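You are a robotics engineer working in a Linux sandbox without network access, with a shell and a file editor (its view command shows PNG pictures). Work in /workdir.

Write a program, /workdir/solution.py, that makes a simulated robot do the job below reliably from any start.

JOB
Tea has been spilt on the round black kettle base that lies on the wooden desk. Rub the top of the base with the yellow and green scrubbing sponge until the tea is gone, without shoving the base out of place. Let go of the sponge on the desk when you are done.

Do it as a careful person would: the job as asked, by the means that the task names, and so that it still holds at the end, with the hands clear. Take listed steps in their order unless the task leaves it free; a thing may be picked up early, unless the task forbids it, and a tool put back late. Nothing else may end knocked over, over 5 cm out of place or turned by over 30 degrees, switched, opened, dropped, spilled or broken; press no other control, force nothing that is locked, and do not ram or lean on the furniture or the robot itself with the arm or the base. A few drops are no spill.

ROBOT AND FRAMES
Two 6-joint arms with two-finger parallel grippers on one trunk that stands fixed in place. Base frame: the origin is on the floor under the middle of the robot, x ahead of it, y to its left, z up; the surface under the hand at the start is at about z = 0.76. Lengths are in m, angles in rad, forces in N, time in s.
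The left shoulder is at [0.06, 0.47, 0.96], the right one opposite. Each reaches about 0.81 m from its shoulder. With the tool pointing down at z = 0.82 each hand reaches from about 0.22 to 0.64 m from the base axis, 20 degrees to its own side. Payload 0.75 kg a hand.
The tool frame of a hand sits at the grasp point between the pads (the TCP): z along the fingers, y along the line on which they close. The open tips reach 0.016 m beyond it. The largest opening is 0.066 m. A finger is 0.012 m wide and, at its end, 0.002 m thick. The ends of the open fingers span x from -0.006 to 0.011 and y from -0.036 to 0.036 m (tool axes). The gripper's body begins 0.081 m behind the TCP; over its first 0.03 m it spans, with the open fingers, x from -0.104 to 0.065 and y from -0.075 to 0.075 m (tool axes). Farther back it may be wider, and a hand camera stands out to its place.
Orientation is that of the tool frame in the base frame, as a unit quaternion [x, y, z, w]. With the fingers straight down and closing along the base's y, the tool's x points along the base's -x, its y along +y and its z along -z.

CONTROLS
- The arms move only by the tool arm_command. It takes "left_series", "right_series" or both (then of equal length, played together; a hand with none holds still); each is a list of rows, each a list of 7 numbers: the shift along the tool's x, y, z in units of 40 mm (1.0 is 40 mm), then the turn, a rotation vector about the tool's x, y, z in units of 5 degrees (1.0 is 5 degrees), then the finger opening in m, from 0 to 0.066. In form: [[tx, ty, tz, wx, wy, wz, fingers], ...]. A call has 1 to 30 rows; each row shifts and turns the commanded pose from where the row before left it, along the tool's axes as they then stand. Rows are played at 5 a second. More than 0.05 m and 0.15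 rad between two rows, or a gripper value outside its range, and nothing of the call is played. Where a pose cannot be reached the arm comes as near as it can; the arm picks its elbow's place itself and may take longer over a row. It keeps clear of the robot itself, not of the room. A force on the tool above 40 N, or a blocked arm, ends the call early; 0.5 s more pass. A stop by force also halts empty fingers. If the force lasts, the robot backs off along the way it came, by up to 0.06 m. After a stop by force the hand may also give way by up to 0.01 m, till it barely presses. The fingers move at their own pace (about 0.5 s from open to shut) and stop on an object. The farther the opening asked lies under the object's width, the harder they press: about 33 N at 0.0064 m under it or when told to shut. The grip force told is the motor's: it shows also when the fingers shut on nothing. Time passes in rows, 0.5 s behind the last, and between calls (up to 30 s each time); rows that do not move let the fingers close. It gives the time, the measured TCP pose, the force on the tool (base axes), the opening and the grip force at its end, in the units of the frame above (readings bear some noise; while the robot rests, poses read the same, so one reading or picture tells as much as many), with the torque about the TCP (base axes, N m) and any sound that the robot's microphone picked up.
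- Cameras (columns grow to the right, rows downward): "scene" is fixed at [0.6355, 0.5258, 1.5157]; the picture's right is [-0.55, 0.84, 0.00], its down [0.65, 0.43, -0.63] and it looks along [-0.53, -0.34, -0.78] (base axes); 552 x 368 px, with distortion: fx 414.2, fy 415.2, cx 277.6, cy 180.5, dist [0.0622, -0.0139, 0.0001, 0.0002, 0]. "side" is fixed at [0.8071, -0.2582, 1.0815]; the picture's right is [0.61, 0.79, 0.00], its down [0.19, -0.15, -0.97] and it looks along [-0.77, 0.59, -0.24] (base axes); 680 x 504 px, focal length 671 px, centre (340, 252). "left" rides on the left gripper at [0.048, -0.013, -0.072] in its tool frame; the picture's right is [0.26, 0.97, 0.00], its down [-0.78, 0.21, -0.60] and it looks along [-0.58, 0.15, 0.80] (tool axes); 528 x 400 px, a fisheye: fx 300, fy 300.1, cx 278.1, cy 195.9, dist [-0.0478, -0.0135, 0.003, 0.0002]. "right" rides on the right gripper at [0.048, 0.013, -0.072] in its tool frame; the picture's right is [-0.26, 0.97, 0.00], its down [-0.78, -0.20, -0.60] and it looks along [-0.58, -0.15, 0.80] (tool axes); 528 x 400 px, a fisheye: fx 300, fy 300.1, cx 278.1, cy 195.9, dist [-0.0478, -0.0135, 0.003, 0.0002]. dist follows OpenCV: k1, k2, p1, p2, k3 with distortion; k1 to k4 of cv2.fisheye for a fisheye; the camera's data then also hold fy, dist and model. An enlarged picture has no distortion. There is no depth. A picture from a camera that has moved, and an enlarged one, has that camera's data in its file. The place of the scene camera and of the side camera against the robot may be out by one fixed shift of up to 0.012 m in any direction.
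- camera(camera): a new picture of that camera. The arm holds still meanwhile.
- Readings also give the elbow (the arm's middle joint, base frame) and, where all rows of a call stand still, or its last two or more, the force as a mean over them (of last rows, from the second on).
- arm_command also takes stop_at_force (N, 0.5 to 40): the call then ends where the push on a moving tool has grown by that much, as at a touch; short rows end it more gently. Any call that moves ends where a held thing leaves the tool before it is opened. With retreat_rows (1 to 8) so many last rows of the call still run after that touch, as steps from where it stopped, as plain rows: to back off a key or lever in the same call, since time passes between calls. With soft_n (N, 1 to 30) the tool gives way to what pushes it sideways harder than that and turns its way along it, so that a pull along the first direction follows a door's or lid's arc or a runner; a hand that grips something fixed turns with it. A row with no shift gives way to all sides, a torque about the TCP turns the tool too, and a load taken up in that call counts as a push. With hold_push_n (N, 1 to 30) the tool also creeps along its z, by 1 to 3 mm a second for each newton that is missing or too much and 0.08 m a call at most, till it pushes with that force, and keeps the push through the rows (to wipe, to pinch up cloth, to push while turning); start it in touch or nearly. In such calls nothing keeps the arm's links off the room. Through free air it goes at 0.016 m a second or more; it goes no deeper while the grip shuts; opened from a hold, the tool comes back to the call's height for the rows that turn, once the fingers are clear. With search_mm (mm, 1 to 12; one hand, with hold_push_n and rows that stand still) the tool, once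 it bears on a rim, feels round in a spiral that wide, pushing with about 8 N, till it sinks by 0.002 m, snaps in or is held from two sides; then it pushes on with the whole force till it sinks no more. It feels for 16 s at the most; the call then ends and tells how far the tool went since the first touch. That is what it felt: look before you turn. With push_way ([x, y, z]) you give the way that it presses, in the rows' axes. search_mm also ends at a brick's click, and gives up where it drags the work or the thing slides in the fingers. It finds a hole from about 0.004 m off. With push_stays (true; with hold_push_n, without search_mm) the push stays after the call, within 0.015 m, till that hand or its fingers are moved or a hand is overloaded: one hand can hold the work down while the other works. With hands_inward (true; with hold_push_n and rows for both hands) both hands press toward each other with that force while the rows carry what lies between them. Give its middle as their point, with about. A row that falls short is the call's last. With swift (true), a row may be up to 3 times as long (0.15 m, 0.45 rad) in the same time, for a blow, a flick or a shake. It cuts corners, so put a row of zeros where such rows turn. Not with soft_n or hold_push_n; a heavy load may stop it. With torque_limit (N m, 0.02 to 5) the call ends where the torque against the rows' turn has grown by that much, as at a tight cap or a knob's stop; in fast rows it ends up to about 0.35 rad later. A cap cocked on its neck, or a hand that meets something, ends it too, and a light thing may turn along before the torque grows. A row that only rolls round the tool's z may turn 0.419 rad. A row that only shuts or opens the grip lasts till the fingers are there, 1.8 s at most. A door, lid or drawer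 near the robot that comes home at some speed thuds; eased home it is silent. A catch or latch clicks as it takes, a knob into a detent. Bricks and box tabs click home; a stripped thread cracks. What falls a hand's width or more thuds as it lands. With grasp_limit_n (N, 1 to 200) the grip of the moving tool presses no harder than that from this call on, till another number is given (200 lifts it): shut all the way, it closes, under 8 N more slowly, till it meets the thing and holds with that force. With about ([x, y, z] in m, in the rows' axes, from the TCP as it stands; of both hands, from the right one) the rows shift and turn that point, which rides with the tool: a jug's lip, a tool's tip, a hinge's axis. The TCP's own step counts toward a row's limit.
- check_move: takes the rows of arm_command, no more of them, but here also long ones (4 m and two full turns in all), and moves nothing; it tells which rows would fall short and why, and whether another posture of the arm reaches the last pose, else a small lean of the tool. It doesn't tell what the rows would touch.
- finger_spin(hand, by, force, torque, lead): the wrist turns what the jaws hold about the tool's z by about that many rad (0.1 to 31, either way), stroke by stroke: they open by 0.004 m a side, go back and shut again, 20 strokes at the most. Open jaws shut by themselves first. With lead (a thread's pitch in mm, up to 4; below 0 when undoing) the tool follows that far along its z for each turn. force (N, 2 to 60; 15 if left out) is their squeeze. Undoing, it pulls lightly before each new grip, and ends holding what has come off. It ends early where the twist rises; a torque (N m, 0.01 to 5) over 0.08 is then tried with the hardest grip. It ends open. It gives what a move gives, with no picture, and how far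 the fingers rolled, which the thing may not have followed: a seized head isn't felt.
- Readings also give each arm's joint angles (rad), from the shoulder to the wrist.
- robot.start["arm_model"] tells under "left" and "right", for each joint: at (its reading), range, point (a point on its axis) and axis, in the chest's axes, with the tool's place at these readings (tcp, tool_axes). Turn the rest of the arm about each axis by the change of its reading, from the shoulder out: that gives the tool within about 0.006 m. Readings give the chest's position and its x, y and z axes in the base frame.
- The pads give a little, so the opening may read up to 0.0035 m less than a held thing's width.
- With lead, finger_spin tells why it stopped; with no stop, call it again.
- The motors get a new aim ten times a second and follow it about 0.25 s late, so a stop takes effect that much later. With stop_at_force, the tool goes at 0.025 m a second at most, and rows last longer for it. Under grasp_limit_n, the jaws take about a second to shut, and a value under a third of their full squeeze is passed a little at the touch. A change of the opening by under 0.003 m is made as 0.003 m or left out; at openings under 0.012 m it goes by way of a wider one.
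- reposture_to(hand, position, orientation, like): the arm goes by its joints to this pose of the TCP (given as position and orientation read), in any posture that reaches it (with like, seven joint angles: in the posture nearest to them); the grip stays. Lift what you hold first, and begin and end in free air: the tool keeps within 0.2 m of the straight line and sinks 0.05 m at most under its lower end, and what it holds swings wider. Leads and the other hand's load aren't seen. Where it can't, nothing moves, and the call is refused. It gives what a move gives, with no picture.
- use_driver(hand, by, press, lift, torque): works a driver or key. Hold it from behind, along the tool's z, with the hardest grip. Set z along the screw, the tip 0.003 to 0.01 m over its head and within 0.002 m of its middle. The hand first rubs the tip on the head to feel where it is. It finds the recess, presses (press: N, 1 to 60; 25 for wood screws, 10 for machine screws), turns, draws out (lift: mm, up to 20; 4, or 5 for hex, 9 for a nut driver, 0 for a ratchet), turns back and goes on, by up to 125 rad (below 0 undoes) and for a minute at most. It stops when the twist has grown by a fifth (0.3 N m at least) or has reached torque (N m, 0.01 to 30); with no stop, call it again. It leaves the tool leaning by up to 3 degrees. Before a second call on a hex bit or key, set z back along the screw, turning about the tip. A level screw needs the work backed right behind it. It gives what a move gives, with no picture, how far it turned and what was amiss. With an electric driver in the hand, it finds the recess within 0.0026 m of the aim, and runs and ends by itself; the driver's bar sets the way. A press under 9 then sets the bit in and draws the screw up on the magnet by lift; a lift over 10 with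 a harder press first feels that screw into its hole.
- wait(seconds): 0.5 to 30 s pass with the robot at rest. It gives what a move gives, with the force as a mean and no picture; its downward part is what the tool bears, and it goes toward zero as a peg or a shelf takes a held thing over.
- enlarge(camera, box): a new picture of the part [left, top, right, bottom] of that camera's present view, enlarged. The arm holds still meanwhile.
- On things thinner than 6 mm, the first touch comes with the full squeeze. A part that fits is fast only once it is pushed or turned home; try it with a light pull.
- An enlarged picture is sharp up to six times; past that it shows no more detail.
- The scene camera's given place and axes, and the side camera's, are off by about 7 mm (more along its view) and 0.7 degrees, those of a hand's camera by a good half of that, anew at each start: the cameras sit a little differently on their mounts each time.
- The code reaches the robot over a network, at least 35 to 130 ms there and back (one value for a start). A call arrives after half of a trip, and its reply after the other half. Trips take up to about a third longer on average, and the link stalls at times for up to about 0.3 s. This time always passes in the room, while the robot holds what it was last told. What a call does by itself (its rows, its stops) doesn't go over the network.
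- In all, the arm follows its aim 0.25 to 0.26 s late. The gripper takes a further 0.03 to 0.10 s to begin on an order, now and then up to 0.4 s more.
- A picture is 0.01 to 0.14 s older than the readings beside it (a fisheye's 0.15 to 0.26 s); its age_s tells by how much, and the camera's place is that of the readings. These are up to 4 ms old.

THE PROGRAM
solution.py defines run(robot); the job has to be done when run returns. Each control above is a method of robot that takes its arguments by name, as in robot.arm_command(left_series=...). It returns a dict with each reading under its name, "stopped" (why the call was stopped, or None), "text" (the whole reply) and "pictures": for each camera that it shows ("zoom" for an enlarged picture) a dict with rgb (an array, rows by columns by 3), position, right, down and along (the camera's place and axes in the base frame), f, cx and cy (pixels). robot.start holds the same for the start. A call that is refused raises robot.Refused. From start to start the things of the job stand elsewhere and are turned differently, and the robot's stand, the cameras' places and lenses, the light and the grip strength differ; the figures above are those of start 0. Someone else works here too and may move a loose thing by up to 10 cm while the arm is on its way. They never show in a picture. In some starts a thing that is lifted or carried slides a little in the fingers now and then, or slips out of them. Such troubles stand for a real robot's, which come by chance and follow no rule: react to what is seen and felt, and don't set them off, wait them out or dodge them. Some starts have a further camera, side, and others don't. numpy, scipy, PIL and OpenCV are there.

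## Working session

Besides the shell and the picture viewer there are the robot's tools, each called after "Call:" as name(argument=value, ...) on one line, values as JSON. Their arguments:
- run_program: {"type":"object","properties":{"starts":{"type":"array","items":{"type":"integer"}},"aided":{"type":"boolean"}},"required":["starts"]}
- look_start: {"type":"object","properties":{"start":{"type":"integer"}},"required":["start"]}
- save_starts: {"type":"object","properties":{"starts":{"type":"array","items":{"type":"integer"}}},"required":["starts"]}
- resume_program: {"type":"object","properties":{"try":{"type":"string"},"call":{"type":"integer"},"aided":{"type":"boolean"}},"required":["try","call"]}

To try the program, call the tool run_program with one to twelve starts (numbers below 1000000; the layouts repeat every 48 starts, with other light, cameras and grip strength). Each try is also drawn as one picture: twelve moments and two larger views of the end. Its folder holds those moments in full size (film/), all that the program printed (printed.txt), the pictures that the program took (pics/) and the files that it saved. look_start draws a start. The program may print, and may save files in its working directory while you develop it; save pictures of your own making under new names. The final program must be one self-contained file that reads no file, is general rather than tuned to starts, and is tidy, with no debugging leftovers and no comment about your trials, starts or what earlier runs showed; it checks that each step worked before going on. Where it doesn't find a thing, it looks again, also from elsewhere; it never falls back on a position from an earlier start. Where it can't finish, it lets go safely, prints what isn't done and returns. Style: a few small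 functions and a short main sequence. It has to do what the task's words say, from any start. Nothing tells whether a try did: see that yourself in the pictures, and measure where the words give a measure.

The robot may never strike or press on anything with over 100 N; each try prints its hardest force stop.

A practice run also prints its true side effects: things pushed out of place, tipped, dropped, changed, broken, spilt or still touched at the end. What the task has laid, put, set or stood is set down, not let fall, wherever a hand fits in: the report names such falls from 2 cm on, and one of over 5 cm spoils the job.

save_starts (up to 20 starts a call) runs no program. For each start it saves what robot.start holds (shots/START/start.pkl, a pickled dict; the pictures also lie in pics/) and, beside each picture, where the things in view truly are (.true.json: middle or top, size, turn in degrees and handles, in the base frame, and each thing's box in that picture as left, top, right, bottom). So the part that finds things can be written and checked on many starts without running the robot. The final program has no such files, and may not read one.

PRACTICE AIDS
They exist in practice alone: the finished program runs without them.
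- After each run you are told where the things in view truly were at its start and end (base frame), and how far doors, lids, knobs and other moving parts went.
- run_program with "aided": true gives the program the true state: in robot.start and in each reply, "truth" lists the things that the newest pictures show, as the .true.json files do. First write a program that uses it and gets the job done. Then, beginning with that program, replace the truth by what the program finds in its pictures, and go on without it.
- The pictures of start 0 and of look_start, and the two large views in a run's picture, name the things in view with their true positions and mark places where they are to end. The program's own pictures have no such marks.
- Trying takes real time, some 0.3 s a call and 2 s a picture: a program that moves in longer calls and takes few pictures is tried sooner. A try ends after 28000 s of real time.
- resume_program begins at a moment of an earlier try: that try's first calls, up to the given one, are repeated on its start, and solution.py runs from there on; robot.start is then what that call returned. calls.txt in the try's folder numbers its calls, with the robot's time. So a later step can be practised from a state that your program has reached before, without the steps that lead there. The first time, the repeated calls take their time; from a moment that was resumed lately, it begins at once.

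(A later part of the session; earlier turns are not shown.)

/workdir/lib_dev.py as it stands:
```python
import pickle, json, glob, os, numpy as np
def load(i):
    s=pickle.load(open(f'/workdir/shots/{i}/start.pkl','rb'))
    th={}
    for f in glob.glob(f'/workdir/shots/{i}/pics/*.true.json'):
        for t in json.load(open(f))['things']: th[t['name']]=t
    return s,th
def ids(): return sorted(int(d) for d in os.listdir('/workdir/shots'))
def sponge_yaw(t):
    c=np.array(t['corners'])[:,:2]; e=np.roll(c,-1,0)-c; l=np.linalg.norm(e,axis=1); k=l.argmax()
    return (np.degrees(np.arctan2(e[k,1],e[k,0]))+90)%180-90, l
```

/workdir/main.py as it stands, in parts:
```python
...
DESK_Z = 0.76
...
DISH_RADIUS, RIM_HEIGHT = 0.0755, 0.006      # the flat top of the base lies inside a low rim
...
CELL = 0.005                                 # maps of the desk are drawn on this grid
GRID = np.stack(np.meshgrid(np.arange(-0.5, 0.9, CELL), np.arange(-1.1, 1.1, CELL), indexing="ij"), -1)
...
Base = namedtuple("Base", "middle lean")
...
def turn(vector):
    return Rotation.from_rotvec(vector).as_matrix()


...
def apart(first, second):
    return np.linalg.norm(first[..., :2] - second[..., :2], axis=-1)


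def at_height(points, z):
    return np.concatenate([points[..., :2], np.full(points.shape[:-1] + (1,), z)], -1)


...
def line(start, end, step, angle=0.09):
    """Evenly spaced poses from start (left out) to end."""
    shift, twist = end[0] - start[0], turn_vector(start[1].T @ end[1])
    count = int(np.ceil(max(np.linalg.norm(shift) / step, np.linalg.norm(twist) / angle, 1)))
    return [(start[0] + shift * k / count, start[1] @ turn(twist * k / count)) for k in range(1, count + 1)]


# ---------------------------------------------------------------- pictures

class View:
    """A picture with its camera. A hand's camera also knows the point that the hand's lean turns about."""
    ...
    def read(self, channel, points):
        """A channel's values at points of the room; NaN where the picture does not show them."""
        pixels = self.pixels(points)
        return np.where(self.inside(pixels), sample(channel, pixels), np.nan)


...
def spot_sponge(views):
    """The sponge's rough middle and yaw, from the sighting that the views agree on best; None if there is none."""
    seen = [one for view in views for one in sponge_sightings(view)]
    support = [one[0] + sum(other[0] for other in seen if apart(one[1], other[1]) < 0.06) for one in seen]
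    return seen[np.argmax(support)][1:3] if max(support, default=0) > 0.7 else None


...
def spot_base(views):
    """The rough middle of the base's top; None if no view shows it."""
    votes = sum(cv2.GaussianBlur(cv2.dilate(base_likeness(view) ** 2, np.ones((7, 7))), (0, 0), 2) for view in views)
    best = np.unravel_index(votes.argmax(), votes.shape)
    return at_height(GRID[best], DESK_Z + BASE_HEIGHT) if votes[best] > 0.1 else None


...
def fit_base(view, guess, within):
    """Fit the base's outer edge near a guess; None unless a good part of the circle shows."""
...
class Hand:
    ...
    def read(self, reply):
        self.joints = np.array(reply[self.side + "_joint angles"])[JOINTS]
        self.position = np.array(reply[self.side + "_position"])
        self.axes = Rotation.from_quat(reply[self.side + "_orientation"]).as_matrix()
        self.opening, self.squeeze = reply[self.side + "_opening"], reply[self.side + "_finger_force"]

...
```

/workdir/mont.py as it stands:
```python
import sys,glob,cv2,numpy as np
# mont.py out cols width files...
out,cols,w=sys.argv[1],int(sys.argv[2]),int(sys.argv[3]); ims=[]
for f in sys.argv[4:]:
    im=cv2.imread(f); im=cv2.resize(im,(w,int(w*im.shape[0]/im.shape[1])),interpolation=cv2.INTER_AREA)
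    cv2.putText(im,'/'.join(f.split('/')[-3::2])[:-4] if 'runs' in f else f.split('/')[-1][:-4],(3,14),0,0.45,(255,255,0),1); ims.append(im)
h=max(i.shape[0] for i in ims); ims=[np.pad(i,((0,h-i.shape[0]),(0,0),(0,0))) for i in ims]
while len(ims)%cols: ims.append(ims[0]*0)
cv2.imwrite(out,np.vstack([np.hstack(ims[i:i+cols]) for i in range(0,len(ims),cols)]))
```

Call:
resume_program(try="018_start3", call=19, aided=true)

```text
start 3: the program crashed; ended at 72 s after 41 calls; force stops 0; side effects: sponge is still touched; picture: runs/020_start3/film.png
truly, at the start (base frame, m): sponge middle [0.29, 0.03, 0.776]; gooseneck holder middle [0.493, 0.389, 0.801], turned -90.0 degrees; soldering iron middle [0.591, 0.463, 0.869], turned -6.0 degrees; kettle base middle [0.44, 0.12, 0.771], turned -90.0 degrees; usb stick middle [0.534, 0.449, 0.764], turned 110.0 degrees; parts bag middle [0.635, 0.29, 0.77], turned -75.0 degrees; iron cord middle [0.604, 0.127, 0.795]; small measuring cup middle [0.625, 0.415, 0.785], turned -90.0 degrees; needle-nose pliers middle [0.456, 0.498, 0.765], turned -140.0 degrees; cordless drill trigger middle [0.74, 0.357, 0.935], slid to -0.0 (shut 0.0, open 0.008); screwdriver middle [0.667, 0.506, 1.055], turned -90.0 degrees; cordless drill middle [0.74, 0.334, 0.885], turned 180.0 degrees; soldering station power switch middle [0.61, -0.154, 0.819], turned to -12.0 degrees (shut -12.0, open 12.0); drill chuck middle [0.74, 0.427, 0.982], turned to -0.0 degrees (shut 0.0, open 360.0); soldering station heat dial middle [0.606, -0.116, 0.788], turned to 0.0 degrees (shut 0.0, open 180.0); solder reel middle [0.562, -0.21, 0.796], turned -90.0 degrees
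truly, at the end (base frame, m): sponge middle [0.271, 0.001, 0.84]; kettle base middle [0.44, 0.12, 0.771], turned -90.0 degrees; soldering station heat dial middle [0.606, -0.116, 0.788], turned to 0.0 degrees (shut 0.0, open 180.0); iron cord middle [0.604, 0.127, 0.795]; solder reel middle [0.562, -0.21, 0.796], turned -90.0 degrees; flux brush middle [0.515, -0.51, 0.769], turned -90.0 degrees; lithium cell middle [0.548, -0.431, 0.769], turned -85.0 degrees; driver board middle [0.555, -0.31, 0.764], turned -82.0 degrees; soldering station middle [0.673, -0.11, 0.805], turned -90.0 degrees; test cradle clamp middle [0.6, -0.543, 0.847], turned to 105.0 degrees (shut 0.0, open 105.0); lithium cell middle [0.61, -0.441, 0.769], turned -85.0 degrees
truly, parts that move: cordless drill trigger slides from 0 (shut) to 8 (open) mm: -0 at the start, -0 to -0 on the way, -0 at the end; soldering station power switch turns from -12 (shut) to 12 (open) degrees: -12 at the start, -12 to -12 on the way, -12 at the end; drill chuck turns from 0 (shut) to 360 (open) degrees: -0 at the start, -0 to -0 on the way, -0 at the end; soldering station heat dial turns from 0 (shut) to 180 (open) degrees: 0 at the start, 0 to 0 on the way, 0 at the end; test cradle clamp turns from 0 (shut) to 105 (open) degrees: 105 at the start, 105 to 105 on the way, 105 at the end
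open 0 0 t28 [319, 0, 784] 0.6 S[289, -3, 776, 792] B([440, 120], -90.0)
 out    t30 [322, 0, 810] 0.1 S[292, -2, 793, 826] B([440, 120], -90.0)
in      t39 [339, 5, 786] 0.1 S[312, 4, 776, 792] B([440, 120], -90.0)
open 0.03 0 t47 [320, 0, 787] 0.1 S[292, -3, 776, 792] B([440, 120], -90.0)
 out    t50 [348, 0, 812] 0.0 S[293, -3, 776, 792] B([440, 120], -90.0)
in      t58 [319, 12, 784] 0.0 S[291, 8, 776, 792] B([440, 120], -90.0)
   STOP stopped in row 2 (left hand): the held thing left the tool; the commanded pose is now the measured one
open 0.0 0.4 t67 [320, 3, 784] 0.0 S[291, 1, 776, 792] B([440, 120], -90.0)
 out    t70 [315, 1, 812] 0.1 S[293, -1, 781, 802] B([440, 120], -90.0)
Traceback (most recent call last):
  File "solution.py", line 448, in run
    s = pick(a, s, 0.026); a.move(a.position + UP * 0.03, step=0.01)
  File "solution.py", line 427, in pick
    a.move(*grasp_pose(s, 0, 0, -0.07, 0)); s = measure_sponge(a, s)
                                                ~~~~~~~~~~~~~~^^^^^^
  File "solution.py", line 415, in measure_sponge
    outline = min((o for o in sponge_sightings(view)), key=lambda o: apart(o[1], near.middle))[3]
              ~~~^^^^^^^^^^^^^^^^^^^^^^^^^^^^^^^^^^^^^^^^^^^^^^^^^^^^^^^^^^^^^^^^^^^^^^^^^^^^^
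ValueError: min() iterable argument is empty
```

```bash
cd /workdir && ls runs/020_start3/pics/*.png | xargs -n1 basename | tr '\n' ' '; python3 mont.py my/a.png 4 470 $(ls runs/020_start3/pics/*.png | grep -v -e _side -e /000_ | tail -n 13 | sed -n '1,3p;6,7p;11,13p')
```

```text
024_left.png 030_left.png 031_side.png 032_zoom.png 035_left.png 037_left.png 039_left.png 049_left.png 050_zoom.png 053_left.png 055_left.png 057_left.png 069_left.png 070_zoom.png 072_left.png 
```

View /workdir/my/a.png

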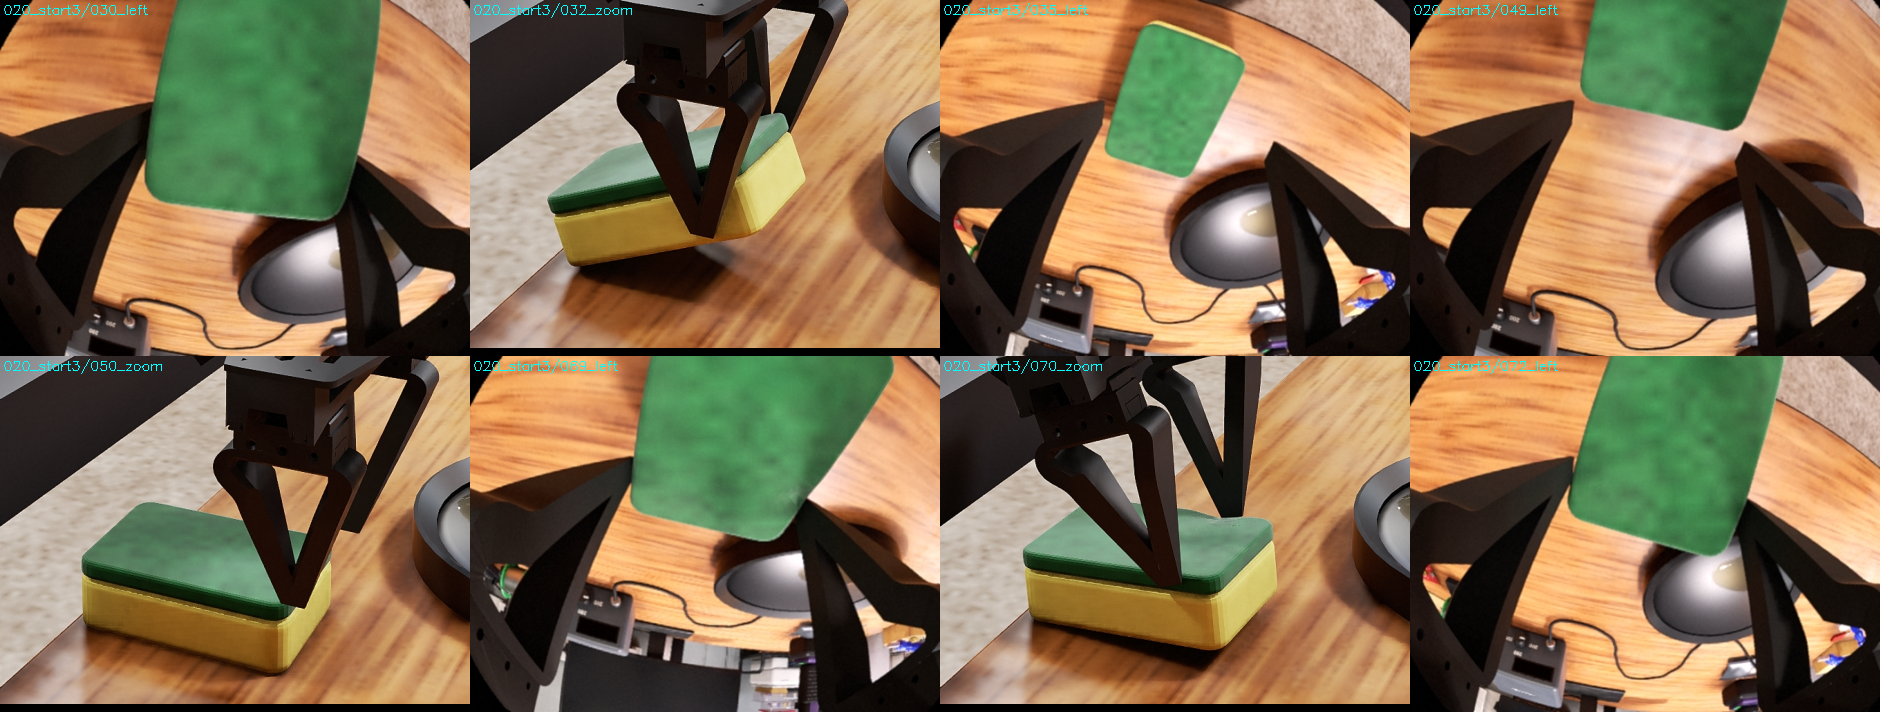

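```bash
cd /workdir && cat > t_free.py <<'E'
from main import *
from lib_dev import *
import sys
def desk_room(views, sponge, base):
    votes = np.zeros(GRID.shape[:2])
    floor = at_height(GRID, DESK_Z)
    around = (np.abs(apart(GRID, base) - 0.14) < 0.02) | (np.abs(apart(GRID, sponge) - 0.09) < 0.01)
    for view in views:
        red, green, blue = (view.read(view.image[..., i], floor) + 1 for i in range(3))
        steep = apart(GRID, view.position) < (2.5 if view.position[2] > 0 else 1.2) * (view.position[2] - DESK_Z)
        tint = 1 - blue / red
        warm = (red - blue > 50) & (red > green) & steep
        if np.sum(warm & around) < 100: continue
        usual = np.median(tint[warm & around])
        votes += warm & (tint > 0.75 * usual) & (green > 0.5 * red) & (green > blue)
        votes -= steep & (red > 110) & (red < 235) & (tint < 0.65 * usual) & (red > green)
    return votes
ims=[]
for i in [0,1,2,4,6,8,9,12,16,22,24,27,30,33,37,39,41,43,46,47,5002,5004,1000,1001]:
    s,t=load(i); V=[View(p) for k,p in s['pictures'].items() if k!='side']
    m,_=spot_sponge(V); b=spot_base(V); v=desk_room(V,m,b)
    im=np.dstack([np.clip(128+v*50,0,255)]*3).astype(np.uint8); im[v==0]=(90,40,40)
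    px=lambda p:(int((p[1]+1.1)/CELL),int((p[0]+0.5)/CELL))
    cv2.circle(im,px(m),9,(0,255,0)); cv2.circle(im,px(b),18,(0,0,255))
    if i!=46: e=t['kettle base']['centre'][0]-0.2; cv2.line(im,px((e,-1)),px((e,1)),(0,255,255))
    im=im[120:240,130:330] if i!=46 else im[90:210,240:440]
    im=cv2.resize(im,None,fx=1.6,fy=1.6); cv2.putText(im,str(i),(3,14),0,0.5,(255,255,0)); ims.append(im)
cv2.imwrite('my/a.png',np.vstack([np.hstack(ims[i:i+6]) for i in range(0,24,6)]))
E
python3 t_free.py
```

```text
(no output)
```

View /workdir/my/a.png

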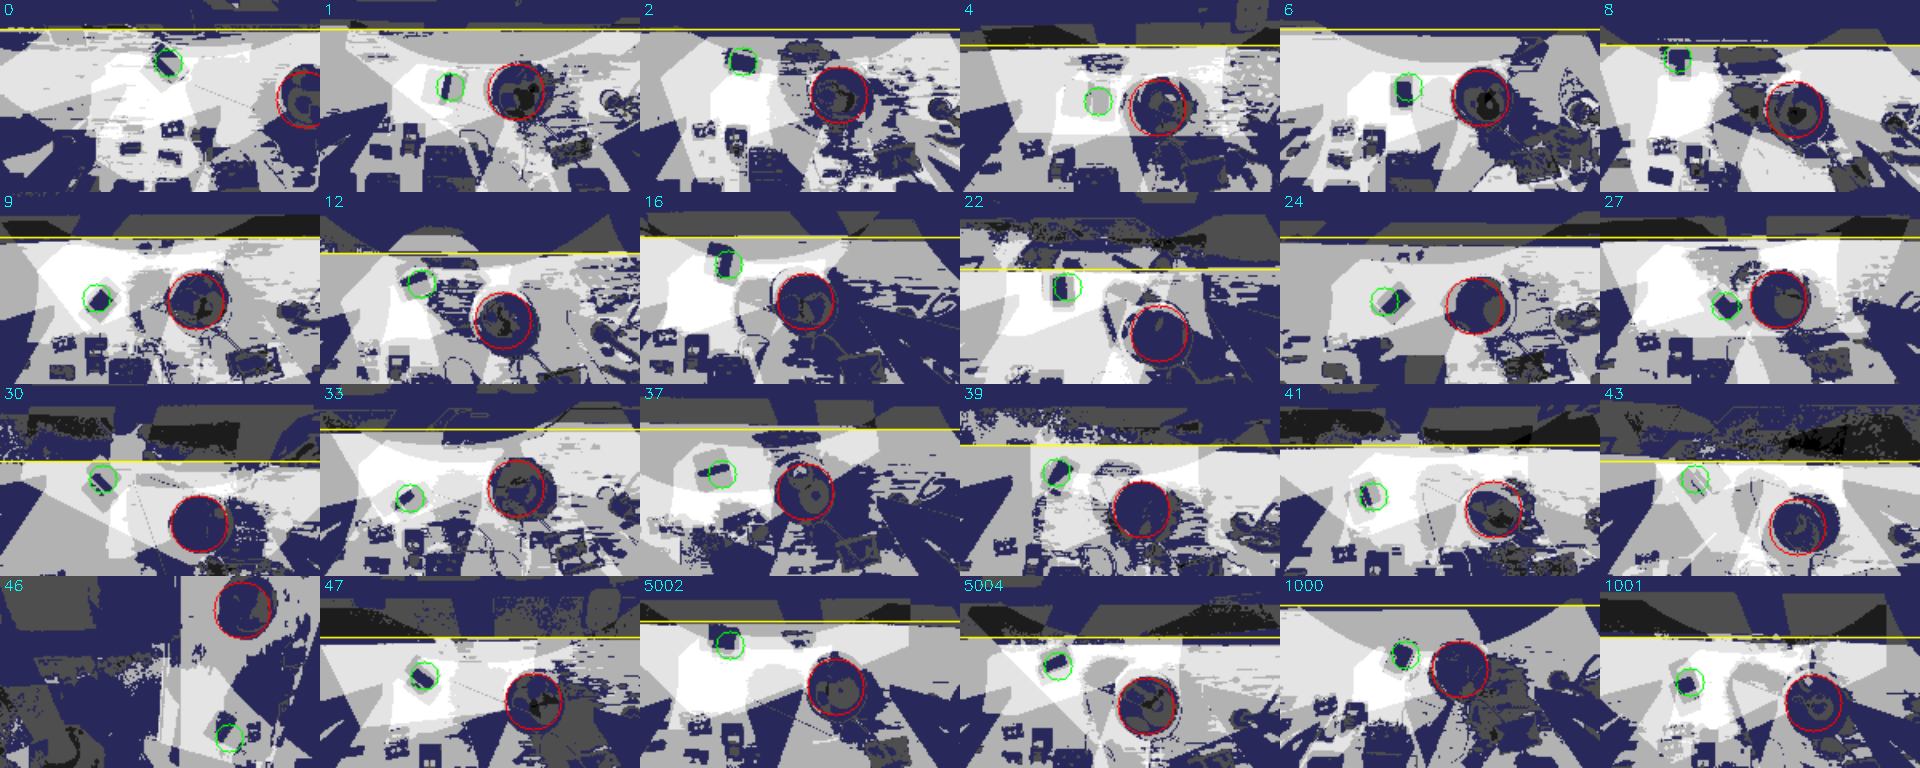

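```bash
cd /workdir && cat > t_tea.py <<'E'
from main import *
from lib_dev import *
ims=[]
g=np.arange(-0.08,0.0801,0.001); D=np.stack(np.meshgrid(g,g,indexing='ij'),-1)
for i in [0,1,2,4,6,8,9,10,12,16,22,24,27,30,33,37,39,41,43,47,5002,5004,1000,1001]:
    s,t=load(i); bc=at_height(np.array(t['kettle base']['centre']),0.783)
    v=View(s['pictures']['left']); v.pivot=np.array(s['left_position'])
    B=fit_base(v,Base(bc,np.zeros(2)),0.13)
    P=at_height(D+B.middle[:2],B.middle[2]-RIM_HEIGHT); P=v.pivot+(P-v.pivot)@turn([*B.lean,0])
    r,gr,b=(v.read(v.image[...,k],P) for k in range(3))
    y=np.log((gr+10)/(b+10)); inside=np.linalg.norm(D,axis=-1)<0.073; y-=np.nanmedian(y[inside])
    a=np.nan_to_num(np.dstack([b,gr,r])*1.3).clip(0,255).astype(np.uint8)
    m=cv2.applyColorMap(np.nan_to_num((y+0.1)/0.5*255).clip(0,255).astype(np.uint8),cv2.COLORMAP_JET); m[~inside]//=3
    ims.append(np.hstack([a,m]))
cv2.imwrite('my/a.png',np.vstack([np.hstack(ims[i:i+6]) for i in range(0,24,6)]))
E
python3 t_tea.py
```

```text
(no output)
```

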